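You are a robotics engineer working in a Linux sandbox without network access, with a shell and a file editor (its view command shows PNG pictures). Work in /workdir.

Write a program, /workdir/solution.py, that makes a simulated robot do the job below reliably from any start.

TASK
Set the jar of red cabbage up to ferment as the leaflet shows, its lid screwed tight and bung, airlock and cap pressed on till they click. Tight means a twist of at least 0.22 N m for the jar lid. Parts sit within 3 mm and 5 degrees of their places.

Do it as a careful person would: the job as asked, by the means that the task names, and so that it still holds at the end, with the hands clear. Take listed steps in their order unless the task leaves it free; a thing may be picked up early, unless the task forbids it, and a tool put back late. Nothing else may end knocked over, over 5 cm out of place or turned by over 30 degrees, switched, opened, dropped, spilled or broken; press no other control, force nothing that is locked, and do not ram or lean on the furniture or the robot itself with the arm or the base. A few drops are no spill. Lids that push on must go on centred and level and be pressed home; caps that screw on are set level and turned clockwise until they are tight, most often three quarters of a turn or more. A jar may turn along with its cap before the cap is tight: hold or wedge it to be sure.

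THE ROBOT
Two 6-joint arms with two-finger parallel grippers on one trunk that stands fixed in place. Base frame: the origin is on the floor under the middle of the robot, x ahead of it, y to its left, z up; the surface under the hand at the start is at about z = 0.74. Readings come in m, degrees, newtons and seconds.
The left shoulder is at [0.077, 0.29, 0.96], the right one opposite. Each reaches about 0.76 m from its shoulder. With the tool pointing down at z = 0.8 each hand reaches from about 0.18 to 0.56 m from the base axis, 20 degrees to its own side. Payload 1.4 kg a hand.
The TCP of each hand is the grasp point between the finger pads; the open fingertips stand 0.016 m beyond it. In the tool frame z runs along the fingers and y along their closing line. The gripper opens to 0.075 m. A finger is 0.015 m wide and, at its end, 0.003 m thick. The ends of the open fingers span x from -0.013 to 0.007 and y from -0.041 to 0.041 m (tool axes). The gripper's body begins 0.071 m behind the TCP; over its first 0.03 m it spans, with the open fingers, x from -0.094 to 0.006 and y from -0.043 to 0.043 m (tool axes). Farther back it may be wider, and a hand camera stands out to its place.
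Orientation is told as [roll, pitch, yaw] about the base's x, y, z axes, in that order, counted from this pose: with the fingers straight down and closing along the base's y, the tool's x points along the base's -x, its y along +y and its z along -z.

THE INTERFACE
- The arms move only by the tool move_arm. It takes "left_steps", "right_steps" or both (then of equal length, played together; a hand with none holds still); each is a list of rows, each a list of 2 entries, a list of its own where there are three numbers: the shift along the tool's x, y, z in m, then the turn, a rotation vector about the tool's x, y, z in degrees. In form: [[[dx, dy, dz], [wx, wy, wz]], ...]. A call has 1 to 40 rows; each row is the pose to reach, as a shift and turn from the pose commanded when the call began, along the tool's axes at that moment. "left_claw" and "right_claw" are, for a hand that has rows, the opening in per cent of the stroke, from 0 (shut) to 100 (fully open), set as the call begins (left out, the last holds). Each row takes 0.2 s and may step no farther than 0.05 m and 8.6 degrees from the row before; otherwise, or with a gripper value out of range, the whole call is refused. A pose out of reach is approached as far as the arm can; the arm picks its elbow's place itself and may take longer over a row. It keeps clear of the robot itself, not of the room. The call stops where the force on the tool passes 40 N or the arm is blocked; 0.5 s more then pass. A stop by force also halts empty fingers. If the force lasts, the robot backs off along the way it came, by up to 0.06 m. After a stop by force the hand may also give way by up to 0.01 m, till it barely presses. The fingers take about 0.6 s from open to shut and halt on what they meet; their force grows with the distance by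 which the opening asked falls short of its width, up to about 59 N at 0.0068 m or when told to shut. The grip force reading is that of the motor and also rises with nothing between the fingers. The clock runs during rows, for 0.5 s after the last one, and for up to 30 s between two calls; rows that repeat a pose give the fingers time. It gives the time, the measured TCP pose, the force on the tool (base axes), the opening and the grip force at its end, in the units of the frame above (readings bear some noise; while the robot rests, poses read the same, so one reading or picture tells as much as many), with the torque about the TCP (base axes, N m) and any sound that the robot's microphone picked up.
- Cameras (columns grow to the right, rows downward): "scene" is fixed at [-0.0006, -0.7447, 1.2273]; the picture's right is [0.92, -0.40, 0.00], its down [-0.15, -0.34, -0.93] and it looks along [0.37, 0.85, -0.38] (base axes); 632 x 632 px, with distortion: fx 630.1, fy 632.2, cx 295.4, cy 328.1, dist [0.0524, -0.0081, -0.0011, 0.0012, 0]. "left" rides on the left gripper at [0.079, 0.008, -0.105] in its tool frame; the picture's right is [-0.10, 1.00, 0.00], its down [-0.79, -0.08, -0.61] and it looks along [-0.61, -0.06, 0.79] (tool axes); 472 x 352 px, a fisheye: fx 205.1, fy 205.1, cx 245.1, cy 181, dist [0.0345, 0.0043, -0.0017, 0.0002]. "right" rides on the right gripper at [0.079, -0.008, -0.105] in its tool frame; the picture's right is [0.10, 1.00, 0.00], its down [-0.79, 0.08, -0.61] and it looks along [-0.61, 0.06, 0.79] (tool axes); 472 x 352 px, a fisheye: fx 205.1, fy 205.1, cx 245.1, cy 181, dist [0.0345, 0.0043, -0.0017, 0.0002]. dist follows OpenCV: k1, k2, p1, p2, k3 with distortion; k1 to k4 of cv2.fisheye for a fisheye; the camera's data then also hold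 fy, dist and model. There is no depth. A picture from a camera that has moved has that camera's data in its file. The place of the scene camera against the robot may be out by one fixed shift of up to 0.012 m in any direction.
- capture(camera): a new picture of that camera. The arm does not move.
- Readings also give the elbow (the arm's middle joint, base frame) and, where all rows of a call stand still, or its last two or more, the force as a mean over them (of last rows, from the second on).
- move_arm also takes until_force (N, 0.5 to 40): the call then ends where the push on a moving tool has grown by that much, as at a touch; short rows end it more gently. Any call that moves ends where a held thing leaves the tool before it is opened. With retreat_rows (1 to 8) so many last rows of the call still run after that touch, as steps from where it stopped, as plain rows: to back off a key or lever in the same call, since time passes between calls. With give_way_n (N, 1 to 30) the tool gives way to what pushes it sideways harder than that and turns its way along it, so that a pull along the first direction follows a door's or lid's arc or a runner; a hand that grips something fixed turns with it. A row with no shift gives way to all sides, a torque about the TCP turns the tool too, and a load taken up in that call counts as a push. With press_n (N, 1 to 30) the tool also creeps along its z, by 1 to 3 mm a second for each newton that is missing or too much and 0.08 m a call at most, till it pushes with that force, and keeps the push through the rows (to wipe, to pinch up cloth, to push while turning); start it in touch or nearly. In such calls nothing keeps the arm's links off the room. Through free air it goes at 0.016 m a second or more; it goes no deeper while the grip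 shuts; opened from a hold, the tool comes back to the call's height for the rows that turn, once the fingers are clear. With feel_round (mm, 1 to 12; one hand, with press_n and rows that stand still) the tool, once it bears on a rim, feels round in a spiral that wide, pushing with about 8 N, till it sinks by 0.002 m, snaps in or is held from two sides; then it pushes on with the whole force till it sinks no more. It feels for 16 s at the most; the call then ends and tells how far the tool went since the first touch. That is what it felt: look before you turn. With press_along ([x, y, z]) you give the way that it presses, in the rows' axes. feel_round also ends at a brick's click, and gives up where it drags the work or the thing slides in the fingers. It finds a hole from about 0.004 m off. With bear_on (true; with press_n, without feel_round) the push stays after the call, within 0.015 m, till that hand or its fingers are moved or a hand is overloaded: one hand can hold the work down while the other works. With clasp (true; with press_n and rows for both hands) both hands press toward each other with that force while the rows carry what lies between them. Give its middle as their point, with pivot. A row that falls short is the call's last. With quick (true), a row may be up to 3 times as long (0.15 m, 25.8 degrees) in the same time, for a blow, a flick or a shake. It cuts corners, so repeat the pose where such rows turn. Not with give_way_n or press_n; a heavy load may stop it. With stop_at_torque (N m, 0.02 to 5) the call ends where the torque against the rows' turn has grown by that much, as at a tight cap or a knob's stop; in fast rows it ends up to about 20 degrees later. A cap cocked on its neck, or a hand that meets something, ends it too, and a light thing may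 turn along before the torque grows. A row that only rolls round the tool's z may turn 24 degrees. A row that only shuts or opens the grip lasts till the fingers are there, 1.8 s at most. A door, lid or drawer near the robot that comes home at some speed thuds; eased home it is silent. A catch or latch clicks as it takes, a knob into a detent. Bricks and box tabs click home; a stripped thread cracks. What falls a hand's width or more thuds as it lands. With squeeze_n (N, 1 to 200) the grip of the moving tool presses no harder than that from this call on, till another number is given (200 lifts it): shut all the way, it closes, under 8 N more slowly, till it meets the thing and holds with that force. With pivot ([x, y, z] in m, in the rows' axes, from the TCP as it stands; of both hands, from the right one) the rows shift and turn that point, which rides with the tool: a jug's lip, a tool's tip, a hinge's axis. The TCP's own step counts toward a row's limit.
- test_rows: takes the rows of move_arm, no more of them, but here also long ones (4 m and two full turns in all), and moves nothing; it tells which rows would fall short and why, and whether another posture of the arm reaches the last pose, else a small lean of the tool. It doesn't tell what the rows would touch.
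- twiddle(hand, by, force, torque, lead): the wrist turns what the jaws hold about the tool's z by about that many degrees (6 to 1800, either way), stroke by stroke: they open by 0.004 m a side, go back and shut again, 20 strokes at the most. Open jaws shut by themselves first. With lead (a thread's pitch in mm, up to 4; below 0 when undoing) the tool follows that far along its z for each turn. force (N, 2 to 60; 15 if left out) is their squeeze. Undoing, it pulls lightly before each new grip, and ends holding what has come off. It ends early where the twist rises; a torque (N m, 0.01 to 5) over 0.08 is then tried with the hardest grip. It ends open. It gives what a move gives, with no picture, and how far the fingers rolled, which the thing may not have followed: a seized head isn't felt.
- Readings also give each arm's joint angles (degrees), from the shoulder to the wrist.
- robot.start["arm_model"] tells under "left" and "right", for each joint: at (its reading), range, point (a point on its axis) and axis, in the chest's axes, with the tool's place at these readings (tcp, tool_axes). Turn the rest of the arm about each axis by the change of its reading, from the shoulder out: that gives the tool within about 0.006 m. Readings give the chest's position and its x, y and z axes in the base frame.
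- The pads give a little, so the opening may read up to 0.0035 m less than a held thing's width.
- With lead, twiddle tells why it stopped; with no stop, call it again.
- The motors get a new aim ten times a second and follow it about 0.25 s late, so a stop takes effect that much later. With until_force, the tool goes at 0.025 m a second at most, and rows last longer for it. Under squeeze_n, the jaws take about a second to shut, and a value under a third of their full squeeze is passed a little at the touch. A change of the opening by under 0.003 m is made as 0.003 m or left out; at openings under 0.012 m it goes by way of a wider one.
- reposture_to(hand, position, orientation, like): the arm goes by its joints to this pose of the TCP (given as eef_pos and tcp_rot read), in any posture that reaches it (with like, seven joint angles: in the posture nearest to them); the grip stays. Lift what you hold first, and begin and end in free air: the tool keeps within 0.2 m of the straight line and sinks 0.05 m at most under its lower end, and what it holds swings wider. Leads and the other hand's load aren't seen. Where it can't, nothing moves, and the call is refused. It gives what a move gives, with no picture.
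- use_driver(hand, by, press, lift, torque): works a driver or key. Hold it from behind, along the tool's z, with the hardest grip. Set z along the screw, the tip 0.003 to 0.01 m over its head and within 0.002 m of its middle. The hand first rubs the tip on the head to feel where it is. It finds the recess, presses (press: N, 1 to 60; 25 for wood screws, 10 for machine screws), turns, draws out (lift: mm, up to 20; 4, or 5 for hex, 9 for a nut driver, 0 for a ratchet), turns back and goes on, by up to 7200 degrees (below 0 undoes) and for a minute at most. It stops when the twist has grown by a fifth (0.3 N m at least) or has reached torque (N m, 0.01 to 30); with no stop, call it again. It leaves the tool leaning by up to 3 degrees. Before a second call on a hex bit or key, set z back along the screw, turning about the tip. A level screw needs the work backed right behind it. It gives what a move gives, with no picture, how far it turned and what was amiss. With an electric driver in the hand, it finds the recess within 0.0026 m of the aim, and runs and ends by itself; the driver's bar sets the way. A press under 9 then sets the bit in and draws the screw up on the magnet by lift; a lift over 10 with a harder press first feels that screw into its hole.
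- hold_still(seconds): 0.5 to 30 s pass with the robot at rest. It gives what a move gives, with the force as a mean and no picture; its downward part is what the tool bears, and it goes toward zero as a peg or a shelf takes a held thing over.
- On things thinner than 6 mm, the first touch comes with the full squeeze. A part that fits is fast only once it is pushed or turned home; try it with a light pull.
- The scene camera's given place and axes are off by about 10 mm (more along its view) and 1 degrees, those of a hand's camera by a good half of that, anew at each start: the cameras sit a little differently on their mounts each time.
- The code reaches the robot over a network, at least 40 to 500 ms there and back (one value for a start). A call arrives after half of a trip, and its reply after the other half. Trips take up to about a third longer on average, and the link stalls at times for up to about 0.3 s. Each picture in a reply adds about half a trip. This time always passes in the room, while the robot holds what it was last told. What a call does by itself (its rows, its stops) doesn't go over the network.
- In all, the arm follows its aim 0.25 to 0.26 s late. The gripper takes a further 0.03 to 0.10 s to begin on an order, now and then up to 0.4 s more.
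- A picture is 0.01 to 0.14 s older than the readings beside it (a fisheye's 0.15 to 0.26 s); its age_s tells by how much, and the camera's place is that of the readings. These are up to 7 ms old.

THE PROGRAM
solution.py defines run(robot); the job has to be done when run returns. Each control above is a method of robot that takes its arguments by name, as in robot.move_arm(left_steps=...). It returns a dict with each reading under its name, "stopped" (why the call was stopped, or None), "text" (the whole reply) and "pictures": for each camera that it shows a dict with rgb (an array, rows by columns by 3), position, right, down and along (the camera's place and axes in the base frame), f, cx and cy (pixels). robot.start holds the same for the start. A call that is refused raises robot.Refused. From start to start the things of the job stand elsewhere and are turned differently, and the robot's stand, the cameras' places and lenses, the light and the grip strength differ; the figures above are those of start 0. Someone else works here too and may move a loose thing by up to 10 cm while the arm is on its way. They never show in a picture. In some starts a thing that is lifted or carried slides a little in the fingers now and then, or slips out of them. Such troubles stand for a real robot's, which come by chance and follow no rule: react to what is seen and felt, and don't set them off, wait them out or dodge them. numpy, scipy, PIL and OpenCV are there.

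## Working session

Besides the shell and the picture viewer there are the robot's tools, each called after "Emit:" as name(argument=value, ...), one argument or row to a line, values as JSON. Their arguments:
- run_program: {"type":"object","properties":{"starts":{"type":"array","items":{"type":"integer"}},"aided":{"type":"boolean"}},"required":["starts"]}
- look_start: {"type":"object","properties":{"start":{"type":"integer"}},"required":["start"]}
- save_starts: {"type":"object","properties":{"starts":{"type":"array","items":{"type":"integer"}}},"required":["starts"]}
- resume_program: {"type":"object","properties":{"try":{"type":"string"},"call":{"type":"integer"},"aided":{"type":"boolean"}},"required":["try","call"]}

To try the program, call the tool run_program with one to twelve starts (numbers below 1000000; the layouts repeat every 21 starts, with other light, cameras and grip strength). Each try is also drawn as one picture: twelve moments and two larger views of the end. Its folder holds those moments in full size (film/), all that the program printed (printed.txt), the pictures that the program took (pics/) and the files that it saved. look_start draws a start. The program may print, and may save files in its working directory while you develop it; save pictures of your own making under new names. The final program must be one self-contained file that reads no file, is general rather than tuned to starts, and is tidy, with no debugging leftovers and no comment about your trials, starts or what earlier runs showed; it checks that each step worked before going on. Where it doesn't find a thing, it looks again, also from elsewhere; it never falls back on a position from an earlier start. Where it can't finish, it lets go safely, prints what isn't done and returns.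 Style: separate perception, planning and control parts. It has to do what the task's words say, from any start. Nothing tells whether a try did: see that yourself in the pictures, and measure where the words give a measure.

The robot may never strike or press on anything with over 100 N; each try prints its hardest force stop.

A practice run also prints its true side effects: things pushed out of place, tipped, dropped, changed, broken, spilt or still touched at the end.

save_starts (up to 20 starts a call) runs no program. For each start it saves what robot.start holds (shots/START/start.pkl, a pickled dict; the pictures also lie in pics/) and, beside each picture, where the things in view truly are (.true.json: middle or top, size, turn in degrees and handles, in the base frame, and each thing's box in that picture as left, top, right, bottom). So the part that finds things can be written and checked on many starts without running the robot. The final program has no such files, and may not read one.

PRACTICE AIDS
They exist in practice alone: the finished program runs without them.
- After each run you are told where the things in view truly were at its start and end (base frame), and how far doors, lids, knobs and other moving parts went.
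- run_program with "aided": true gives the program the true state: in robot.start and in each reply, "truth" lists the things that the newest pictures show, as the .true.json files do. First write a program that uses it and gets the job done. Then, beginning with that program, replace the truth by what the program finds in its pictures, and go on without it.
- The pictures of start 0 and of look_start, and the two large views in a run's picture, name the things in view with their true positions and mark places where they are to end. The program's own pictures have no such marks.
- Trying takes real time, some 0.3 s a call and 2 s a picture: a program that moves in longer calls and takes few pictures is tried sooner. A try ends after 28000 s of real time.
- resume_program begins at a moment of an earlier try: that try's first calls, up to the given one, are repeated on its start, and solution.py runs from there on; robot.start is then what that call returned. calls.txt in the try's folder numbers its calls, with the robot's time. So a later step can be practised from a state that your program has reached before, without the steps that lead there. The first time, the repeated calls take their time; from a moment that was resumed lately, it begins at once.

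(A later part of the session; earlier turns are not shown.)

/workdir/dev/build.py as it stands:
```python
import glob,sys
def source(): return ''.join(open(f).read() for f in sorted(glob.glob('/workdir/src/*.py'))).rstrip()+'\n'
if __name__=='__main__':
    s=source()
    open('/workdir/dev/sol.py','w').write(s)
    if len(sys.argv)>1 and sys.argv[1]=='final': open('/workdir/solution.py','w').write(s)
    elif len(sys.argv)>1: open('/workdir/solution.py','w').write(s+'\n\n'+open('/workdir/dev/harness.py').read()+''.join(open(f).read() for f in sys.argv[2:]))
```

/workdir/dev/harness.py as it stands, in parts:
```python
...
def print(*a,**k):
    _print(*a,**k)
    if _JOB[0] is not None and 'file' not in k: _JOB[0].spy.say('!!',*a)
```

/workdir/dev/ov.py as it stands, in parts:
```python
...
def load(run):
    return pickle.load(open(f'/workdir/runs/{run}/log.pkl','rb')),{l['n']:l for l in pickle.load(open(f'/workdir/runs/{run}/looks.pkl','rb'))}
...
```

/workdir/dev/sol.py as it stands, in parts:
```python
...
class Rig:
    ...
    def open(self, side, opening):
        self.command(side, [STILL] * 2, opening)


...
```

```bash
cd /workdir; cat src/20_vision.py
```

```text
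# =============================================================================
# Perception: pictures, outlines and the map
# =============================================================================

# Hue (degrees), its tolerance and the range of saturation, with the table's colour taken as white.
COLOURS = {
    "jar": (182, 30, 0.12, 9), "cabbage": (-42, 38, 0.08, 9), "grid": (-100, 28, 0.03, 0.125),
    "weight": (-110, 13, 0.19, 9), "lid": (182, 25, 0.17, 9), "bung": (53, 10, 0.38, 9),
    "airlock": (-120, 28, 0.07, 0.45), "float": (80, 12, 0.28, 9), "cap": (26, 14, 0.33, 9),
    "stand": (62, 14, 0.11, 0.33), "paper": (-100, 40, 0.03, 0.13), "sunk float": (112, 32, 0.04, 0.25),
}
OPAQUE = ("grid", "weight", "lid", "bung", "float", "cap")

Edges = namedtuple("Edges", "points pixels normals")


class View:
    """One picture with its lens, split into colour channels."""

    def __init__(self, picture):
        self.rgb = picture["rgb"]
        self.focal = np.array([picture["f"], picture.get("fy", picture["f"])])
        self.centre = np.array([picture["cx"], picture["cy"]])
        self.dist = np.array(picture.get("dist", np.zeros(5)))
        self.fisheye = picture.get("model") == "fisheye"
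        axes = np.array([picture["right"], picture["down"], picture["along"]]).T
        self.given_pose = pose(Rotation.from_matrix(axes).as_matrix(), picture["position"])
        self.pose = self.given_pose

    def balance(self, white):
        colour = (self.rgb / white).astype(np.float32)
        r, g, b = np.moveaxis(colour, 2, 0)
        warm, yellow = (r - g) / 2, (r + g - 2 * b) * 0.2887
        self.linear = colour ** 2.2
        self.light = (r + g + b) / 3
        self.saturation = np.hypot(warm, yellow) / (self.light + 0.02)
        self.hue = np.degrees(np.arctan2(yellow, warm))
        self.robot = (self.light < 0.33) & (self.saturation < 0.2)
        self.hand = cv2.dilate(cv2.erode(self.robot.astype(np.uint8), np.ones((3, 3))), np.ones((7, 7))) > 0
        self.table = (self.saturation < 0.04) & (self.light > 0.55)
        self.masks = {}

    def table_colour(self):
        """Median colour of the bright pixels where the table should be; None if little shows."""
        x, y = np.meshgrid(np.arange(0.25, 0.65, 0.01), np.arange(-0.4, 0.5, 0.01))
        pixels = self.project(np.c_[x.ravel(), y.ravel(), np.full(x.size, TABLE_Z)])
        colours = self.sample(self.rgb, pixels).astype(float)
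        warm = (colours[:, 0] > 1.02 * colours[:, 2]) & (colours.min(1) > 0.68 * colours.max(1))
        colours = colours[warm & (colours[:, 2] > 75)]
        if len(colours) < 60:
            return None
        light = colours.sum(1)
        return np.median(colours[light > 0.7 * np.percentile(light, 85)], 0)

    def mask(self, kind):
        if kind not in self.masks:
            hue, tolerance, low, high = COLOURS[kind]
            darkest = 0.7 if kind in ("grid", "paper") else 0.15
            self.masks[kind] = ((np.abs((self.hue - hue + 180) % 360 - 180) < tolerance)
                                & (self.saturation > low) & (self.saturation < high)
                                & (self.light > darkest))
        return self.masks[kind]

    def pixels_of(self, X):
        """Pixels of points given in the camera's axes."""
        d = self.dist
        if self.fisheye:
            r = np.hypot(X[..., 0], X[..., 1]) + 1e-12
            t = np.arctan2(r, X[..., 2])
            scale = t * np.polyval([d[3], d[2], d[1], d[0], 1], t * t) / r
            flat = X[..., :2] * scale[..., None]
        else:
            x, y = np.moveaxis(X[..., :2] / np.maximum(X[..., 2:], 1e-3), -1, 0)
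            r2 = np.minimum(x * x + y * y, 2)
            k = np.polyval([d[4], d[1], d[0], 1], r2)
            flat = np.stack([x * k + 2 * d[2] * x * y + d[3] * (r2 + 2 * x * x),
                             y * k + d[2] * (r2 + 2 * y * y) + 2 * d[3] * x * y], -1)
        return flat * self.focal + self.centre

    def rays_of(self, pixels):
        """Unit rays in the camera's axes."""
        pixels = np.asarray(pixels, float)
        flat = (pixels - self.centre) / self.focal
        for _ in range(6):
            if self.fisheye:
                t = np.linalg.norm(flat, axis=-1, keepdims=True)
                rays = np.concatenate([unit(flat) * np.sin(t), np.cos(t)], -1)
            else:
                rays = unit(np.concatenate([flat, np.ones_like(flat[..., :1])], -1))
            flat = flat + 0.9 * (pixels - self.pixels_of(rays)) / self.focal
        return rays

    def project(self, points):
        return self.pixels_of(carry(inverse(self.pose), points))

    def on_plane(self, pixels, z):
        rays = self.rays_of(pixels) @ self.pose[:3, :3].T
        reach = (z - self.pose[2, 3]) / np.minimum(rays[..., 2:], -1e-3)
        return self.pose[:3, 3] + rays * reach

    @staticmethod
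    def sample(image, pixels):
        """Interpolated values of an image; zero outside it."""
        if image.dtype == bool:
            image = image.astype(np.float32)
        flat = np.clip(pixels.reshape(-1, 2), -9, 9999).astype(np.float32)
        padded = np.resize(flat, (-(-max(len(flat), 1) // 256), 256, 2))
        values = cv2.remap(image, padded, None, cv2.INTER_LINEAR)
        values = values.reshape(-1, *image.shape[2:])[:len(flat)]
        return values.reshape(*pixels.shape[:-1], *image.shape[2:])


def ray_depths(shape, origin, rays):
    """Distance along each ray to a stack of cylinders, in the stack's axes; infinite for a miss."""
    depth = np.full(len(rays), np.inf)
    a = rays[:, 0] ** 2 + rays[:, 1] ** 2 + 1e-12
    b = rays[:, :2] @ origin[:2]
    rise = np.where(np.abs(rays[:, 2]) < 1e-9, 1e-9, rays[:, 2])
    for radius, bottom, top in shape:
        gap = b * b - a * (origin[:2] @ origin[:2] - radius ** 2)
        root = np.sqrt(np.maximum(gap, 0))
        ends = np.sort([(bottom - origin[2]) / rise, (top - origin[2]) / rise], 0)
        enter, leave = np.maximum((-b - root) / a, ends[0]), np.minimum((root - b) / a, ends[1])
        depth = np.minimum(depth, np.where((gap > 0) & (leave > np.maximum(enter, 0)), enter, np.inf))
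    return depth


def rim_points(radius, z, count):
    a = np.arange(count) * 2 * np.pi / count
    points = np.c_[radius * np.cos(a), radius * np.sin(a), np.full(count, z)]
    return points, np.c_[-np.sin(a), np.cos(a), np.zeros(count)]


def outline(view, shape, T):
    """Points on the silhouette of a shape at pose T in the camera: own axes, pixels, outward normals."""
    eye = inverse(T)[:3, 3]
    distance, aside = np.linalg.norm(eye), np.hypot(eye[0], eye[1])
    density = view.focal[0] / distance / 1.5
    parts = []
    for radius, bottom, top in shape:
        count = int(np.clip(2 * np.pi * radius * density, 12, 140))
        parts += [rim_points(radius, z, count) for z in (bottom, top)]
        if aside > radius:
            count = int(np.clip((top - bottom) * density * aside / distance, 1, 40))
            heights = bottom + (top - bottom) * (np.arange(count) + 0.5) / count
            for a in np.arctan2(eye[1], eye[0]) + np.array([-1, 1]) * np.arccos(radius / aside):
                points = np.outer(heights, UP) + radius * np.array([np.cos(a), np.sin(a), 0])
                parts.append((points, np.tile(UP, (count, 1))))
    points, tangents = (np.vstack(column) for column in zip(*parts))
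    pixels = view.pixels_of(carry(T, points))
    normals = unit(view.pixels_of(carry(T, points + 1e-4 * tangents)) - pixels) @ [[0, -1], [1, 0]]
    beside = view.rays_of(np.vstack([pixels + 0.3 * normals, pixels - 0.3 * normals])) @ T[:3, :3]
    ahead, behind = np.isfinite(ray_depths(shape, eye, beside)).reshape(2, -1)
    normals[ahead] *= -1
    keep = ahead != behind
    return points[keep], pixels[keep], normals[keep]


def search_lines(pixels, normals, reach):
    offsets = np.arange(-reach - 3, reach + 3.01, 0.5)
    return offsets, pixels[:, None] + normals[:, None] * offsets[:, None]


def slopes_of(profiles):
    slopes = np.zeros_like(profiles)
    slopes[:, 2:-2] = profiles[:, 4:] + profiles[:, 3:-1] - profiles[:, 1:-3] - profiles[:, :-4]
    return slopes


def between(inside, outside):
    """The places on each search line that have an inside shortly before and an outside shortly after them."""
    return np.pad(inside[:, :-12] & outside[:, 12:] & outside[:, 10:-2], ((0, 0), (6, 6)))


def peaks_of(slopes):
    return np.pad((slopes[:, 1:-1] >= slopes[:, 2:]) & (slopes[:, 1:-1] >= slopes[:, :-2]), ((0, 0), (1, 1)))


def best_edges(points, pixels, normals, offsets, slopes, merits):
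    """The best peak of slope on each search line that has one; merits weigh the places."""
    scores = slopes * merits * peaks_of(slopes) * (1 - 0.5 * np.abs(offsets) / offsets[-1])
    best, near = scores.argmax(1).clip(3, len(offsets) - 4), np.arange(-3, 4)
    peak = np.take_along_axis(slopes, best[:, None] + near, 1)
    peak = np.maximum(peak - 0.6 * peak[:, 3:4], 0)
    offset, found = offsets[best] + 0.5 * (peak @ near) / (peak.sum(1) + 1e-9), scores.max(1) > 0
    return Edges(points[found], (pixels + normals * offset[:, None])[found], normals[found])


def edge_profiles(view, kind, lines, colours):
    """Along each line of pixels, a value that rises where a thing ends, and which pixels are the thing's."""
    if kind == "airlock":
        warmth = np.log((colours[..., 0] + 0.01) / (colours[..., 2] + 0.01))
        step = warmth - np.median(warmth[:, -4:], 1, keepdims=True)
        return 0.4 * np.clip(step, -0.45, 0.1), (step < -0.2) & (warmth < -0.25)
    own = view.sample(view.mask(kind), lines) > 0.5
    if kind == "sunk float":
        return 0.4 * np.log((colours[..., 2] + 0.01) / (colours[..., 1] + 0.01)), own
    if kind == "grid" or not own.any():
        return -0.6 * colours[..., 2], own
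    deep = own[:, :-4] & own[:, 4:]
    tint = unit(np.median(unit(colours[:, :-4][deep] if deep.any() else colours[own]), 0))
    return np.linalg.norm(colours - (colours @ tint)[..., None] * tint, axis=2), own


class EdgeSearch:
    """Search lines across the silhouette of a thing expected at pose T in the camera; screens may hide some.

    counts tells how many lines are in sight, and on how many the thing's own colour ends.
    By contrast, an opaque thing is also measured where a sheen or a like background hides its colour.
    """

    def __init__(self, view, kind, T, reach, screens=(), by_contrast=False):
        points, pixels, normals = outline(view, SHAPES[kind], T)
        shown = (view.sample(view.light, pixels + 3 * normals) > 0.05) & (view.sample(view.hand, pixels) < 0.5)
        distances = length(carry(T, points))
        for shape, other, behind in screens:
            rays = view.rays_of(pixels[shown] + normals[shown]) @ other[:3, :3]
            shown[shown] = ray_depths(shape, inverse(other)[:3, 3], rays) > distances[shown] + behind
        self.expected = Edges(points[shown], pixels[shown], normals[shown])
        self.offsets, lines = search_lines(pixels[shown], normals[shown], reach)
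        colours = view.sample(view.linear, lines)
        profiles, own = edge_profiles(view, kind, lines, colours)
        free = (view.sample(view.robot, lines) < 0.3) & (view.sample(view.light, lines) > 0.1)
        self.slopes, ends = slopes_of(profiles), between(own, free & ~own)
        self.merits = ends & (self.slopes > 0.08)
        self.strengths = 1.0 * self.merits
        self.counts = (shown.sum(), (self.merits & peaks_of(self.slopes)).any(1).sum())
        if by_contrast and kind in OPAQUE:
            self.slopes = length(slopes_of(colours))
            contrasts = between(free, free) * self.slopes / (length(colours) + 0.02)
            self.merits = (contrasts > 0.2) * (1 + ends)
            self.strengths = np.minimum(contrasts / 0.6, 1) * (0.8 + 0.2 * ends)

    def edges(self):
        return best_edges(*self.expected, self.offsets, self.slopes, self.merits)

    def support(self, moves):
        """The share of the outline that lies on an edge for each row of moves along the search lines."""
        peaks = self.strengths * peaks_of(self.slopes)
        nearness = np.exp(-(self.offsets - self.offsets[:, None]) ** 2 / 2)
        marks = (peaks[:, None] * nearness).max(2)
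        columns = np.round(2 * (moves - self.offsets[0])).astype(int).clip(0, len(self.offsets) - 1)
        return marks[np.arange(len(marks)), columns].sum(1) / max(len(marks), 1)


def edge_slopes(view, edges, T):
    """How far each edge moves along its normal for a nudge of the pose T, in the camera's axes."""
    X = carry(T, edges.points)
    moved = view.pixels_of(X[None] + 1e-6 * np.eye(3)[:, None]) - view.pixels_of(X)
    gradient = (moved * edges.normals).sum(2).T / 1e-6
    return np.c_[gradient, np.cross(X - T[:3, 3], gradient)]


def edge_misfit(view, edges, T):
    return ((view.pixels_of(carry(T, edges.points)) - edges.pixels) * edges.normals).sum(1)


def edge_information(view, edges, T, tolerance, slack=0.15, give=0.0):
    """Normal equations of the edges for a nudge of the pose T, in the camera's axes.

    The outline as a whole may be shifted by about slack pixels, and swollen, tapered or stretched by give more.
    """
    misfit, slopes = edge_misfit(view, edges, T), edge_slopes(view, edges, T)
    heights = edges.points[:, 2] - edges.points[:, 2].mean()
    J = np.c_[slopes, edges.normals, np.ones(len(misfit)), heights / (heights.std() + 2 * MM),
              np.abs(slopes[:, :3] @ T[:3, 2]) / length(slopes[:, :3])]
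    weights = 1 / (1 + (misfit / tolerance) ** 2) ** 2 / max(tolerance, 0.6) ** 2
    H, g = J.T * weights @ J, J.T * weights @ misfit
    gain = np.linalg.solve(H[6:, 6:] + np.diag((slack + give * np.array([0, 0, 1, 0.5, 0.5])) ** -2.0), H[6:, :6]).T
    return H[:6, :6] - gain @ H[6:, :6], g[:6] - gain @ g[6:]


def finger_outline(opening):
    """The outer and inner edge of each finger as the hand's camera sees them, with the side that is free."""
    z_outer, z_inner = np.linspace(13, -44, 40), np.linspace(16, -20, 20)
    thickness = np.interp(-z_outer, np.arange(-16, 49, 8), [2.4, 3.6, 5, 6.2, 8.1, 11.6, 14.8, 18, 21.2])
    flare = np.interp(-z_inner, np.arange(-16, 25, 10), [-5.3, -14.9, -22.4, -28.5, -37.3])
    half = opening / 2 / MM
    for side in (-1, 1):
        yield np.c_[7 + 0.0091 * (16 - z_outer), side * (half + thickness), z_outer] * MM, side
        x, z = np.r_[np.linspace(3, -5.3, 6)[:-1], flare], np.r_[np.full(5, 16), z_inner]
        yield np.c_[x, np.full(25, side * (half + 0.4)), z] * MM, -side


def calibrate_mount(views, opening, given):
    """True pose of a hand's camera in the tool, from where its pictures show the fingers."""
    tool, total = inverse(given), np.zeros(6)
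    prior = np.diag(1 / np.repeat([5 * MM, 0.35 * DEG], 3) ** 2)
    for reach in (16, 12, 8, 5, 3, 2, 2):
        sightings = []
        for view in views:
            parts = []
            for points, side in finger_outline(opening):
                pixels = view.pixels_of(carry(tool, points))
                normals = unit(np.gradient(pixels, axis=0)) @ [[0, -1], [1, 0]]
                normals *= np.sign(normals[:, :1]) * side
                offsets, lines = search_lines(pixels, normals, reach)
                light = view.sample(view.linear, lines).mean(2)
                slopes = slopes_of(light)
                merits = between(light < 0.09, light > 0.15) & (slopes > 0.05)
                parts.append(best_edges(points, pixels, normals, offsets, slopes, merits))
            sightings.append((view, Edges(*(np.vstack(column) for column in zip(*parts)))))
        for _ in range(3):
            H, g = prior.copy(), prior @ total
            for view, edges in sightings:
                information, pull = edge_information(view, edges, tool, reach / 2.5)
                H, g = H + information, g + pull
            total = total - np.linalg.solve(H, g)
            tool = nudged(inverse(given), total)
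    return inverse(tool)


def silhouette(view, kind, T):
    """Filled outline of a thing at the base pose T, as a mask of the picture."""
    image = np.zeros(view.light.shape, np.uint8)
    for radius, bottom, top in SHAPES[kind]:
        points = np.vstack([rim_points(radius, z, 20)[0] for z in (bottom, top)])
        pixels = np.clip(view.project(carry(T, points)), -999, 1999)
        cv2.fillConvexPoly(image, cv2.convexHull((pixels * 8).astype(np.int32)), 1, shift=3)
    return image > 0


Blob = namedtuple("Blob", "pixel place size region")


def find_blobs(view, kind, smallest=0.5, largest=1.4):
    """Patches of a thing's colour that lie on the table and have about its size."""
    mask = view.mask(kind).astype(np.uint8)
    if kind in ("grid", "airlock", "cabbage"):
        mask = cv2.morphologyEx(mask, cv2.MORPH_CLOSE, np.ones((3, 3), np.uint8))
    if kind in ("grid", "airlock", "stand"):
        mask = cv2.morphologyEx(mask, cv2.MORPH_OPEN, np.ones((3, 3), np.uint8))
    blobs = []
    for contour in cv2.findContours(mask, cv2.RETR_EXTERNAL, cv2.CHAIN_APPROX_NONE)[0]:
        moments = cv2.moments(contour)
        if moments["m00"] < 15:
            continue
        pixel = np.array([moments["m10"], moments["m01"]]) / moments["m00"]
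        place = view.on_plane(pixel, TABLE_Z + blob_height(kind))
        if not (0.05 < place[0] < 0.95 and abs(place[1]) < 0.75):
            continue
        region = cv2.drawContours(np.zeros_like(mask), [contour], 0, 1, -1)
        poses = [lying(kind, place, a) for a in (0, 1.6)] if kind == "airlock" else [standing(place)]
        size = region.sum() / max(np.mean([silhouette(view, kind, T).sum() for T in poses]), 1)
        if not smallest < size < largest:
            continue
        near, far = (cv2.dilate(region, np.ones((n, n), np.uint8)) > 0 for n in (7, 11))
        if view.table[far & ~near].mean() > (0.25 if kind == "cabbage" else 0.4):
            blobs.append(Blob(pixel, place, size, region > 0))
    return blobs


def blob_height(kind):
    """Height over the table of the point that the middle of a thing's patch shows."""
    return {"airlock": 0.017, "grid": 0.004, "cabbage": 0.055}.get(kind, height_of(kind) / 2)
```

```bash
cd /workdir; cat src/25_world.py; cat src/10_geometry.py
```

```text
# An arm's errors: joint offsets, give under its own weight, shift of its base, nudge of its tool.
ARM_ERROR_MEAN = np.r_[np.zeros(6), np.array([0.04, 0.1, 0.4, 0.8]) * DEG, np.zeros(9)]
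ARM_ERROR_SPREAD = np.r_[np.array([0.6, 1, 2, 3, 1, 2.5]) * DEG, np.array([0.06, 0.3, 0.5, 0.7]) * DEG,
                         np.array([15, 2.5, 5]) * MM, [0.7 * MM] * 3, [0.3 * DEG] * 3]
PLAY_SPREAD = np.repeat([1.0 * MM, 0.6 * DEG], 3)
IN_HAND_SPREAD = np.r_[np.array([1, 0.3, 1]) * MM, np.array([0.4, 1.5, 0.4]) * DEG]
DEPTH_SPREAD = 2.5 * MM
SLIDES, SLIDE_TURNS = np.arange(-9, 10) * MM, np.arange(-14, 15, 2) * DEG
EDGE_SLACK = {"cabbage": 0.9, "airlock": 0.4, "sunk float": 0.4, "grid": 0.25, "jar": 0.25}
SHAPE_SLACK, HELD_GIVE = 0.1 * MM, 1.0
FOUND_SHARE = {"cabbage": 0.25, "airlock": 0.3, "sunk float": 0.3}
SCENE_SPREAD = np.repeat([12 * MM, 1 * DEG], 3)


def spread(across, height, tilt_degrees, yaw_degrees=0.01):
    """Standard deviations of a pose, from millimetres and degrees."""
    return np.r_[np.array([across, across, height]) * MM,
                 np.array([tilt_degrees, tilt_degrees, yaw_degrees]) * DEG]


def spread_on_table(T, across):
    """Standard deviations of the pose T of a thing that rests on the table; lying, it may be turned."""
    return spread(across, 0.3, 0.3, 1.5 * across if is_lying(T) else 0.01)


class Thing:
    """A thing of the job. Its pose is in the base frame, or in the tool of the hand that holds it.

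    looks names the outlines by which it is measured in pictures; resting is its last pose outside a hand.
    """

    def __init__(self, kind, T):
        self.kind, self.pose, self.resting, self.holder = kind, T, T, None
        self.looks = {"jar": ("cabbage", "jar"), "stand": ()}.get(kind, (kind,))


class Moment:
    """Pictures taken while both arms stood still at the joint readings q."""

    def __init__(self, q, views):
        self.q, self.views = q, views
        self.seen, self.counts = {}, {}

    def shares(self, name, cameras=SIDES):
        """For each outline of a thing: its kind, how many of its points were in sight and how many were found."""
        return [(kind, *counts) for (camera, other, kind), counts in self.counts.items()
                if other == name and camera in cameras]

    def shows(self, name, cameras=SIDES):
        return any(found >= max(15, FOUND_SHARE.get(kind, 0.45) * expected)
                   for kind, expected, found in self.shares(name, cameras))

    def misses(self, name):
        """Whether the pictures should have shown a thing well, and don't."""
        expected, found = np.sum([(0, 0)] + [share[1:] for share in self.shares(name)], 0)
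        return expected > 60 and found < 0.1 * expected


class World:
    """Estimates of the things' poses and of the robot's own errors, with one joint covariance."""

    def __init__(self):
        self.errors = {side: ARM_ERROR_MEAN.copy() for side in SIDES}
        self.play = {side: np.zeros(6) for side in SIDES}
        self.mounts, self.things, self.slots = {}, {}, {}
        self.scene_error = np.zeros(6)
        self.covariance = np.zeros((0, 0))
        self.leaflet, self.free_table = None, None
        for side in SIDES:
            self._reset_slot(side, ARM_ERROR_SPREAD)
        self._reset_slot("scene", SCENE_SPREAD)

    def _reset_slot(self, name, deviations):
        if name not in self.slots:
            self.slots[name] = np.arange(len(deviations)) + len(self.covariance)
            self.covariance = np.pad(self.covariance, (0, len(deviations)))
        slot = self.slots[name]
        self.covariance[slot, :] = self.covariance[:, slot] = 0
        self.covariance[slot, slot] = deviations ** 2

    def put(self, name, T, deviations, holder=None):
        """Forget what was known about a thing's pose and start from T."""
        thing = self.things.setdefault(name, Thing(name.split()[0], T))
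        thing.pose, thing.holder = T, holder
        self._reset_slot(name, deviations)

    def loosen(self, name, deviations, height=0.0):
        """Allow for a shift of a thing and a turn about the point of its axis at this height."""
        lever = np.eye(6)
        lever[:3, 3:] = skew(height * self.things[name].pose[:3, 2])
        self.covariance[np.ix_(self.slots[name], self.slots[name])] += lever * deviations ** 2 @ lever.T

    def grip(self, name, side, q, height):
        """A thing is now in a hand, whose pads have centred it and set it square."""
        self.things[name].resting = self.things[name].pose
        T = inverse(self.tool(side, q[side])) @ self.things[name].pose
        held_point = carry(T, UP * height) * [1, 0, 1]
        R = swing(T[:3, 2], T[:3, 2] * [1, 0, 1]) @ T[:3, :3]
        self.put(name, pose(R, held_point - height * R[:, 2]), np.full(6, 1e-4), side)
        self.loosen(name, IN_HAND_SPREAD, height)
        slot = self.slots[name][:3]
        self.covariance[np.ix_(slot, slot)] += np.outer(*[DEPTH_SPREAD * self.sight_line(side)] * 2)

    def let_go(self, name, q, deviations, rest=None):
        """A thing has left the hand; rest is the pose whose height and turn it has settled in."""
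        T = self.pose_of(name, q)
        self.put(name, T if rest is None else pose(rest[:3, :3], np.r_[T[:2, 3], rest[2, 3]]), deviations)

    def attach(self, name, base, height, deviations):
        """A thing now stands on the axis of another one, at this height over the table."""
        self.put(name, standing(self.things[base].pose[:2, 3], TABLE_Z + height), deviations)
        own, other = self.slots[name][:2], self.slots[base][:2]
        self.covariance[own, :] += self.covariance[other, :]
        self.covariance[:, own] += self.covariance[:, other]

    def slide(self, names, deviation, shift=0.0):
        """Some things have moved together, by shift give or take a sideways deviation."""
        for name in names:
            self.things[name].pose = shifted(self.things[name].pose, shift)
        for axis in (0, 1):
            slots = [self.slots[name][axis] for name in names]
            self.covariance[np.ix_(slots, slots)] += deviation ** 2

    def set_looks(self, name, *looks):
        self.things[name].looks = looks

    def held_by(self, side):
        return next((name for name, thing in self.things.items() if thing.holder == side), None)

    def doubt(self, name):
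        return np.sqrt(np.diag(self.covariance)[self.slots[name]])

    def joint_errors(self, side, q):
        errors = self.errors[side]
        return errors[:6] + np.r_[0, errors[6:10], 0] * gravity_torques(side, q)

    def tool(self, side, q):
        """True pose of the tool when the joints read q."""
        errors = self.errors[side]
        T = forward(side, q + self.joint_errors(side, q)) @ nudged(np.eye(4), errors[13:])
        return nudged(shifted(T, errors[10:13]), self.play[side])

    def joints_for(self, side, T):
        """Joint readings at which the tool is truly at T."""
        errors = self.errors[side]
        T = shifted(nudged(T, -self.play[side]), -errors[10:13]) @ inverse(nudged(np.eye(4), errors[13:]))
        q = true_q = solve_joints(side, T)
        for _ in range(3):
            q = true_q - self.joint_errors(side, q)
        straight = true_q[..., 2:3] < STRAIGHT_ELBOW - 5 * DEG
        return np.where(straight, true_q, q)

    def pose_of(self, name, q):
        thing = self.things[name]
        return thing.pose if thing.holder is None else self.tool(thing.holder, q[thing.holder]) @ thing.pose

    def aim_views(self, moment):
        """Give each picture of a moment the pose that the present estimates say it has."""
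        for camera, view in moment.views.items():
            if camera == "scene":
                view.pose = nudged(view.given_pose, self.scene_error)
            else:
                view.pose = self.tool(camera, moment.q[camera]) @ self.mounts[camera]

    def absorb(self, moments, measure, reaches, keep=True):
        """Fit the estimates to what measure(moment, camera, poses, reach) finds in the pictures.

        measure returns {name: function of the thing's pose in the camera giving normal equations}.
        The pictures are measured anew for each reach. With keep false the covariance stays as it was.
        """
        size = len(self.covariance)
        prior = np.zeros((size + 12 * len(moments),) * 2)
        scale = np.sqrt(np.diag(self.covariance))
        prior[:size, :size] = np.linalg.inv(self.covariance / np.outer(scale, scale)) / np.outer(scale, scale)
        prior[size:, size:] = np.diag(np.tile(PLAY_SPREAD, 2 * len(moments)) ** -2.0)
        before = (dict(self.errors), self.scene_error, {n: t.pose for n, t in self.things.items()})
        plays = size + np.arange(12 * len(moments)).reshape(-1, 2, 6)
        x = np.zeros(len(prior))
        for reach in reaches:
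            slopes = [{side: self._tool_slopes(side, m.q[side]) for side in SIDES} for m in moments]
            terms = {}
            for _ in range(3):
                H, g = prior.copy(), prior @ x
                for i, moment in enumerate(moments):
                    self.play = dict(zip(SIDES, x[plays[i]]))
                    self.aim_views(moment)
                    tools = {side: self.tool(side, moment.q[side]) for side in SIDES}
                    poses = {name: thing.pose if thing.holder is None else tools[thing.holder] @ thing.pose
                             for name, thing in self.things.items()}
                    for camera, view in moment.views.items():
                        local = {name: inverse(view.pose) @ T for name, T in poses.items()}
                        if (i, camera) not in terms:
                            terms[i, camera] = measure(moment, camera, local, reach)
                        for name, equations in terms[i, camera].items():
                            A = self._pose_slopes(name, poses[name], camera, view, tools, slopes[i], plays[i], len(x))
                            information, pull = equations(local[name])
                            H += A.T @ information @ A
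                            g += A.T @ pull
                x = x - np.linalg.solve(H, g)
                self._apply(before, x)
        for i, moment in enumerate(moments):
            self.play = dict(zip(SIDES, x[plays[i]]))
            self.aim_views(moment)
        if keep:
            scale = np.sqrt(np.diag(H))
            self.covariance = (np.linalg.inv(H / np.outer(scale, scale)) / np.outer(scale, scale))[:size, :size]

    def _apply(self, before, x):
        errors, scene_error, poses = before
        self.errors = {side: errors[side] + x[self.slots[side]] for side in SIDES}
        self.scene_error = scene_error + x[self.slots["scene"]]
        for name, thing in self.things.items():
            thing.pose = nudged(poses[name], x[self.slots[name]])

    def _tool_slopes(self, side, q):
        """How the true tool pose is nudged by each of the arm's errors."""
        tool, joints = forward(side, q + self.errors[side][:6]), jacobian(side, q + self.errors[side][:6])
        give = (joints * gravity_torques(side, q))[:, 1:5]
        return np.c_[joints, give, np.eye(6)[:, :3], np.kron(np.eye(2), tool[:3, :3])]

    def _pose_slopes(self, name, T, camera, view, tools, slopes, plays, size):
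        """How a thing's pose in a camera is nudged by each unknown."""
        def lever(origin):
            return np.block([[np.eye(3), -skew(T[:3, 3] - origin)], [np.zeros((3, 3)), np.eye(3)]])

        A = np.zeros((6, size))
        holder = self.things[name].holder
        A[:, self.slots[name]] = np.kron(np.eye(2), tools[holder][:3, :3] if holder else np.eye(3))
        for side, sign in ((holder, 1), (camera, -1)):
            if side == "scene":
                A[:, self.slots[side]] = -lever(view.pose[:3, 3])
            elif side is not None:
                A[:, self.slots[side]] += sign * lever(tools[side][:3, 3]) @ slopes[side]
                A[:, plays[SIDES.index(side)]] += sign * lever(tools[side][:3, 3])
        return np.kron(np.eye(2), view.pose[:3, :3].T) @ A

    def observe(self, moments, reaches=(12, 6, 3, 2)):
        """Refine everything from the outlines in the pictures; each moment keeps what it showed."""
        def measure(moment, camera, local, reach):
            view, terms = moment.views[camera], {}
            for name, T in local.items():
                thing, sightings = self.things[name], []
                own_reach, give = (min(reach, 3), HELD_GIVE) if thing.holder == camera else (reach, 0.0)
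                for kind in thing.looks:
                    search = EdgeSearch(view, kind, T, own_reach, self._screens(name, kind, local), own_reach <= 3)
                    expected, found = moment.counts[camera, name, kind] = search.counts
                    edges = search.edges()
                    if len(edges.points) >= 10 and (found > 0.2 * expected or thing.holder):
                        sightings.append((kind, edges))
                moment.seen[camera, name] = sightings
                if sightings:
                    terms[name] = outline_equations(view, sightings, own_reach, give)
            return terms

        self.absorb(moments, measure, reaches)

    def follow_slide(self, name, view, height):
        """Find how a held thing has slid and turned about the point of its axis at this height, if at all.

        A slide along the camera's line of sight hardly shows, so that is only allowed for.
        """
        thing = self.things[name]
        back, sight = inverse(self.mounts[thing.holder]), self.sight_line(thing.holder)
        aside, depth, turn = (values.ravel() for values in np.meshgrid(SLIDES, SLIDES[::3], SLIDE_TURNS))
        extents = np.hypot(aside, 0.04 * turn)
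        shifts, turns = np.outer(aside, np.cross(sight, [0, 1, 0])), np.outer(turn, [0, 1, 0])
        slid = 0.0
        for _ in range(3):
            twists = np.c_[shifts + np.cross(height * thing.pose[:3, 2], turns), turns]
            search = EdgeSearch(view, thing.kind, back @ thing.pose, 18, by_contrast=True)
            slopes = edge_slopes(view, search.expected, back @ thing.pose) @ np.kron(np.eye(2), back[:3, :3])
            support = search.support(twists @ slopes.T + np.outer(depth, slopes[:, :3] @ sight))
            best = np.argmax(support - 0.1 * (extents > 0.1 * MM) - 0.012 * np.hypot(extents, depth) / MM)
            if extents[best] < 0.1 * MM:
                break
            thing.pose, slid = nudged(thing.pose, twists[best]), slid + extents[best]
        self.loosen(name, IN_HAND_SPREAD * (0.3 + min(slid / MM, 3)), height)

    def sight_line(self, side):
        """The direction, in the tool, in which a hand's camera sees what the fingers hold."""
        return unit(self.mounts[side][:3, 3] * [-1, 0, -1])

    def has_moved(self, name, moment):
        """Whether a picture bears out some other place of a thing on the table far better than the present one."""
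        view = next(iter(moment.views.values()))
        local = {other: inverse(view.pose) @ self.pose_of(other, moment.q) for other in self.things}

        def support(x, y):
            local[name] = inverse(view.pose) @ shifted(self.things[name].pose, (x, y, 0))
            return sum(EdgeSearch(view, kind, local[name], 5, self._screens(name, kind, local)).counts[1]
                       for kind in self.things[name].looks)

        steps = np.arange(-0.1, 0.101, 0.01)
        return max(support(x, y) for x in steps for y in steps) > 1.6 * support(0, 0) + 10

    def _screens(self, name, kind, local):
        """Shapes and poses of the things that may hide a thing from the camera, and from how far behind it.

        One of the same colour hides its outline from behind as well.
        """
        middle = middle_of(kind, local[name])
        for other, T in local.items():
            other_kind = blob_kind(other)
            if (other == name and kind != "jar") or (kind == "sunk float" and other == "airlock"):
                continue
            centre = middle_of(other_kind, T)
            if angle_between(centre, middle) < 0.08 / length(centre) + 0.08 / length(middle):
                yield SHAPES[other_kind], T, -2 * MM
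                if other != name and COLOURS[self.things[other].kind][0] == COLOURS[kind][0]:
                    yield np.add(SHAPES[self.things[other].kind], np.array([2, -2, 2]) * MM), T, 1.0


def outline_equations(view, sightings, reach, give):
    def equations(T):
        shape_slack = SHAPE_SLACK * view.focal[0] / length(T[:3, 3])
        parts = [edge_information(view, edges, T, reach / 2.5, np.hypot(EDGE_SLACK.get(kind, 0.15), shape_slack), give)
                 for kind, edges in sightings]
        return sum(part[0] for part in parts), sum(part[1] for part in parts)
    return equations




def blob_equations(view, name, pixel, tolerance):
    """Normal equations that draw the middle of a thing to a pixel."""
    kind = blob_kind(name)
    edges = Edges(np.tile(UP * blob_height(kind), (2, 1)), np.tile(pixel, (2, 1)), np.eye(2))
    return lambda T: edge_information(view, edges, T, tolerance)


def blob_kind(name):
    return "cabbage" if name == "jar" else name.split()[0]


# =============================================================================
# Geometry: poses, the arms and the things of the job
# =============================================================================

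MM = 0.001
DEG = np.pi / 180
UP = np.array([0.0, 0.0, 1.0])
TABLE_Z = 0.74

SIDES = ("left", "right")
MIRROR = {"left": 1, "right": -1}
ARM_BASE = {"left": np.array([0.06, 0.3, 0.96]), "right": np.array([0.06, -0.3, 0.96])}
JOINT_LOW = np.array([-148, -88, 2, -88, -88, -118]) * DEG
JOINT_HIGH = np.array([148, 118, 175, 88, 88, 118]) * DEG
STRAIGHT_ELBOW = 26 * DEG
SHOULDER_OFFSET = 0.02
UPPER_ARM = 0.264
FOREARM = np.array([0.245, 0.0, 0.06])
WRIST_DROP = 0.074
WRIST_TO_TCP = np.array([-0.044, 0.0, -0.1664])
LINK_WEIGHTS = 9.8 * np.array([1.4, 1.0, 0.45, 1.1])
FINGERS_DOWN = np.diag([-1.0, 1.0, -1.0])
STROKE = 0.075
PARKED = {side: np.array([50 * MIRROR[side], -5, 90, 80, 0, 0]) * DEG for side in SIDES}

# Each round thing as it shows in a picture: a stack of cylinders (radius, bottom, top) over its origin.
SHAPES = {
    "jar": [(0.0565, 0.002, 0.011)],
    "cabbage": [(0.052, 0.011, 0.100)],
    "grid": [(0.040, 0.004, 0.0045), (0.0055, 0.0045, 0.043), (0.003, 0.043, 0.046)],
    "weight": [(0.0265, 0.0005, 0.016)],
    "lid": [(0.0518, 0.0, 0.0142), (0.023, 0.0142, 0.033)],
    "bung": [(0.009, 0.0, 0.014), (0.014, 0.014, 0.030)],
    "airlock": [(0.004, 0.0, 0.025), (0.017, 0.025, 0.0805)],
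    "float": [(0.011, 0.0, 0.036)],
    "sunk float": [(0.011, 0.0, 0.036)],
    "cap": [(0.0207, 0.0, 0.016)],
    "stand": [(0.037, 0.0, 0.024)],
}


def axis_rotation(axis, angle):
    """Rotation about a coordinate axis. Like most helpers here it also takes arrays of its values."""
    i, j = (axis + 1) % 3, (axis + 2) % 3
    R = np.zeros(np.shape(angle) + (3, 3))
    R[..., axis, axis] = 1
    R[..., i, i] = R[..., j, j] = np.cos(angle)
    R[..., j, i], R[..., i, j] = np.sin(angle), -np.sin(angle)
    return R


rot_x, rot_y, rot_z = (partial(axis_rotation, axis) for axis in range(3))


def rot(vector):
    return cv2.Rodrigues(np.asarray(vector, float))[0]


def rot_vector(R):
    return Rotation.from_matrix(R).as_rotvec()


def skew(v):
    return np.array([[0, -v[2], v[1]], [v[2], 0, -v[0]], [-v[1], v[0], 0]])


def length(v):
    return np.linalg.norm(v, axis=-1)


def unit(v):
    return v / (length(v)[..., None] + 1e-12)


def wrap(angle):
    return (angle + np.pi) % (2 * np.pi) - np.pi


def heading_of(v):
    return np.arctan2(v[..., 1], v[..., 0])


def angle_between(a, b):
    return np.arccos(np.clip((unit(a) * unit(b)).sum(-1), -1, 1))


def swing(a, b):
    """The smallest rotation that takes direction a to direction b."""
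    return rot(unit(np.cross(a, b)) * angle_between(a, b))


def pose(R=np.eye(3), p=(0, 0, 0)):
    T = np.zeros(np.broadcast_shapes(np.shape(R)[:-2], np.shape(p)[:-1]) + (4, 4))
    T[..., :3, :3], T[..., :3, 3], T[..., 3, 3] = R, p, 1
    return T


def inverse(T):
    return pose(T[:3, :3].T, -T[:3, :3].T @ T[:3, 3])


def carry(T, points):
    return np.asarray(points) @ T[:3, :3].T + T[:3, 3]


def nudged(T, twist):
    """T shifted by twist[:3] and turned about its own origin by twist[3:], in its parent's axes."""
    return pose(rot(twist[3:]) @ T[..., :3, :3], T[..., :3, 3] + twist[:3])


def shifted(T, shift):
    return pose(T[..., :3, :3], T[..., :3, 3] + shift)


def twist_between(A, B):
    return np.r_[B[:3, 3] - A[:3, 3], rot_vector(B[:3, :3] @ A[:3, :3].T)]


def hand_rotation(heading, tilt):
    """Fingers that close horizontally and point down, leaning by tilt towards the heading."""
    return rot_z(heading) @ rot_y(-tilt) @ FINGERS_DOWN


def outward(side, T):
    """The level direction from an arm's base to a pose."""
    return unit((T[:3, 3] - ARM_BASE[side]) * [1, 1, 0])


def other_side(side):
    return SIDES[side == "left"]


def arm_chain(side, q):
    """Tool pose, and a point on and the direction of each joint's axis."""
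    R0 = rot_z(q[..., 0])
    R1 = R0 @ rot_y(q[..., 1])
    R2 = R1 @ rot_y(q[..., 2] - np.pi / 2)
    R3 = R2 @ rot_y(q[..., 3] - np.pi / 2)
    R4 = R3 @ rot_x(q[..., 4])
    R5 = R4 @ rot_z(q[..., 5])
    base = ARM_BASE[side] + np.zeros_like(R0[..., 0])
    shoulder = base + SHOULDER_OFFSET * R0[..., 0]
    elbow = shoulder + UPPER_ARM * R1[..., 2]
    wrist = elbow + R2 @ FOREARM
    hand = wrist - WRIST_DROP * R3[..., 2]
    points = np.stack([base, shoulder, elbow, wrist, hand, hand], -2)
    axes = np.stack([R0[..., 2], R0[..., 1], R0[..., 1], R0[..., 1], R3[..., 0], R4[..., 2]], -2)
    return pose(R5 @ FINGERS_DOWN, hand + R5 @ WRIST_TO_TCP), points, axes


def jacobian(side, q):
    """How the tool is shifted and turned by each joint."""
    tool, points, axes = arm_chain(side, q)
    return np.c_[np.cross(axes, tool[:3, 3] - points), axes].T


def load_torques(side, q, point, force):
    """Joint torques with which a point of the tool exerts a force."""
    return jacobian(side, q).T @ np.r_[force, np.cross(forward(side, q)[:3, :3] @ point, force)]


def forward(side, q):
    return arm_chain(side, q)[0]


def solve_joints(side, T):
    """Joint angles for a tool pose, whatever their limits; for one too far off, the elbow is straight."""
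    R = T[..., :3, :3] @ FINGERS_DOWN
    hand = T[..., :3, 3] - R @ WRIST_TO_TCP - ARM_BASE[side]
    heading = heading_of(hand)
    M = rot_z(-heading) @ R
    pitch = np.arctan2(M[..., 0, 2], M[..., 2, 2])
    x = length(hand[..., :2]) - SHOULDER_OFFSET + WRIST_DROP * np.sin(pitch)
    z = hand[..., 2] + WRIST_DROP * np.cos(pitch)
    forearm = length(FOREARM)
    cosine = np.clip((x * x + z * z - UPPER_ARM ** 2 - forearm ** 2) / (2 * UPPER_ARM * forearm), -1, 1)
    bend = np.arccos(cosine)
    shoulder = np.arctan2(x, z) - np.arctan2(forearm * np.sin(bend), UPPER_ARM + forearm * cosine)
    elbow = bend + np.arctan2(FOREARM[2], FOREARM[0])
    return np.stack([heading, shoulder, elbow, pitch + np.pi - shoulder - elbow,
                     np.arcsin(np.clip(-M[..., 1, 2], -1, 1)), np.arctan2(M[..., 1, 0], M[..., 1, 1])], -1)


def joint_room(q):
    """How far the joints are from their nearest limit; a nearly straight elbow counts as a limit."""
    return np.minimum(np.minimum(q - JOINT_LOW, JOINT_HIGH - q).min(-1), (q[..., 2] - STRAIGHT_ELBOW) / 2)


def gravity_torques(side, q):
    """Rough torque of the arm's own weight about each joint (N m)."""
    tool, points, axes = arm_chain(side, q)
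    centres = np.concatenate([(points[..., 1:4, :] + points[..., 2:5, :]) / 2,
                              points[..., 4:5, :] + 0.055 * tool[..., None, :3, 2]], -2)
    torques = np.zeros(np.shape(q))
    for j in range(1, 5):
        arm = LINK_WEIGHTS[j - 1:] @ (centres[..., j - 1:, :] - points[..., j:j + 1, :])
        torques[..., j] = arm[..., 0] * axes[..., j, 1] - arm[..., 1] * axes[..., j, 0]
    return torques


def height_of(kind):
    return SHAPES[kind][-1][2]


def radius_of(kind):
    return max(radius for radius, _, _ in SHAPES[kind])


def middle_of(kind, T):
    return T[:3, 3] + T[:3, 2] * height_of(kind) / 2


def is_upright(T):
    return T[2, 2] > 0.8


def is_lying(T):
    return abs(T[2, 2]) < 0.8


def standing(xy, z=TABLE_Z):
    return pose(p=(xy[0], xy[1], z))


def lying(kind, xy, yaw):
    """A thing on its side on the table, its middle over xy and its top end towards yaw."""
    R = rot_z(yaw) @ rot_y(np.pi / 2)
    return pose(R, np.r_[xy[:2], TABLE_Z + radius_of(kind)] - R[:, 2] * height_of(kind) / 2)
```

```bash
cd /workdir; python3 dev/build.py; python3 dev/ov.py 028_start9 3 150,80,340,250 3 330 353 355 364 391 393
```

```text
(no output)
```

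View /workdir/pics/m.png

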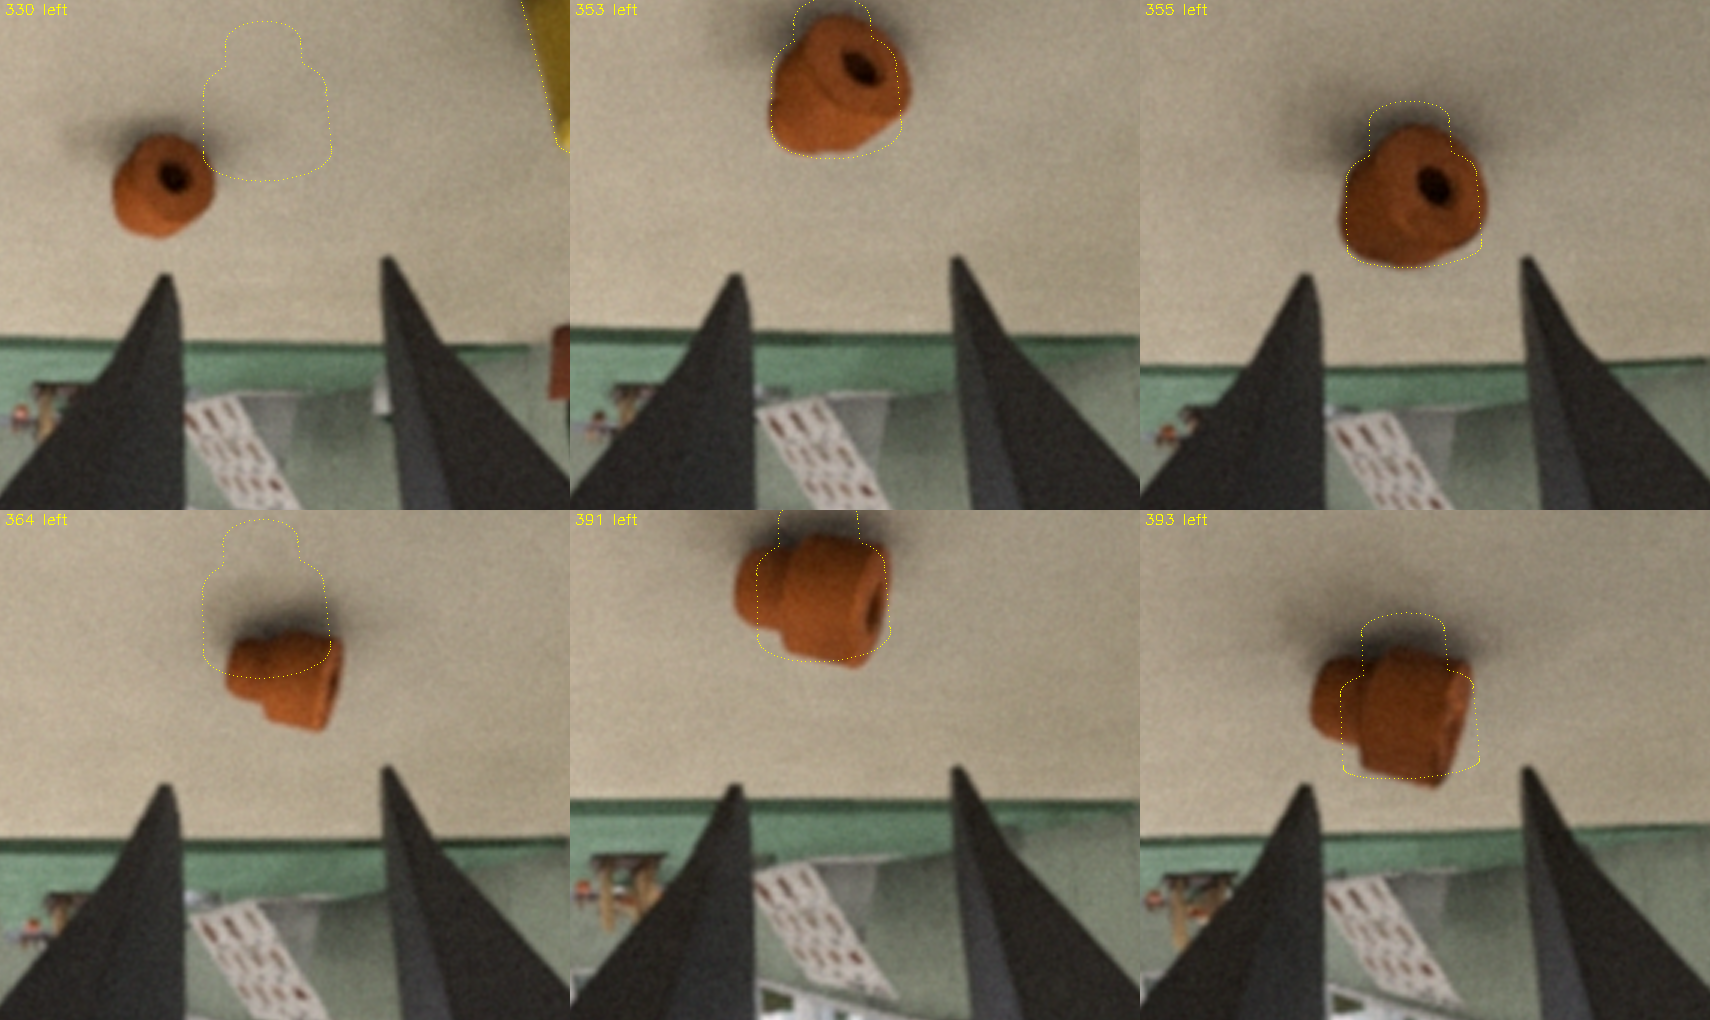

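```bash
cd /workdir; cat > dev/moves.py <<'E'
import pickle,glob,sys,numpy as np
for d in sorted(sum([glob.glob(f'/workdir/runs/{p}*') for p in sys.argv[1:]],[])):
    try: log=pickle.load(open(d+'/log.pkl','rb'))
    except Exception: continue
    last={};out=[]
    for i,(n,kw,r) in enumerate(log):
        if r.get('stopped') and 'left the tool' in r['stopped']:
            sd='left' if 'left_steps' in kw else 'right';out.append(f"#{i} SLIP z{r[sd+'_eef_pos'][2]:.3f}")
        tr=r.get('truth') or []
        for x in tr:
            k=x['name']
            if k=='pickle weight' or x['centre'][2]>0.77 and k!='pickling jar': 
                if k!='pickle weight': last.pop(k,None)
                continue
            c=np.array(x['centre'])
            if k in last and (np.linalg.norm((c-last[k][0])[:2])>0.02 or abs(x['tilt']-last[k][1])>15): out.append(f"#{i} {k} {np.linalg.norm(c-last[k][0])*1000:.0f}mm tilt{last[k][1]}->{x['tilt']}")
            last[k]=(c,x['tilt'])
    print(d.split('/')[-1],len(log),'; '.join(out))
E
python3 dev/moves.py 01 02 | awk 'NF>2 || $2>250'
```

```text
014_start0 62 #59 airlock cap 682mm tilt145->179
016_start0 264 
018_start0 107 #101 airlock float 73mm tilt0->0
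019_start0 90 #2 airlock float 71mm tilt0->0
020_start2 463 
020_start3 400 
020_start4 527 
021_start1 422 
021_start3 80 #76 pressing grid 124mm tilt45->131; #78 pressing grid 36mm tilt131->131
022_start12 469 
022_start3 509 
025_start13 547 #188 SLIP z0.823; #430 SLIP z0.817; #430 airlock 23mm tilt90->90
025_start5 574 #24 pressing grid 73mm tilt0->0
025_start6 560 
025_start7 530 
025_start8 1577 
026_start17 534 #30 SLIP z0.781; #45 pressing grid 94mm tilt0->0; #201 SLIP z0.811
026_start8 605 
027_start17 18 #6 pressing grid 88mm tilt0->0
028_start0 588 #61 SLIP z0.797; #121 SLIP z0.797
028_start10 548 #511 airlock cap 26mm tilt0->5
028_start11 552 #72 SLIP z0.795
028_start13 512 
028_start14 686 
028_start9 604 #329 rubber bung 63mm tilt0->90; #358 SLIP z0.771; #358 rubber bung 31mm tilt90->69; #396 rubber bung 5mm tilt69->88
```

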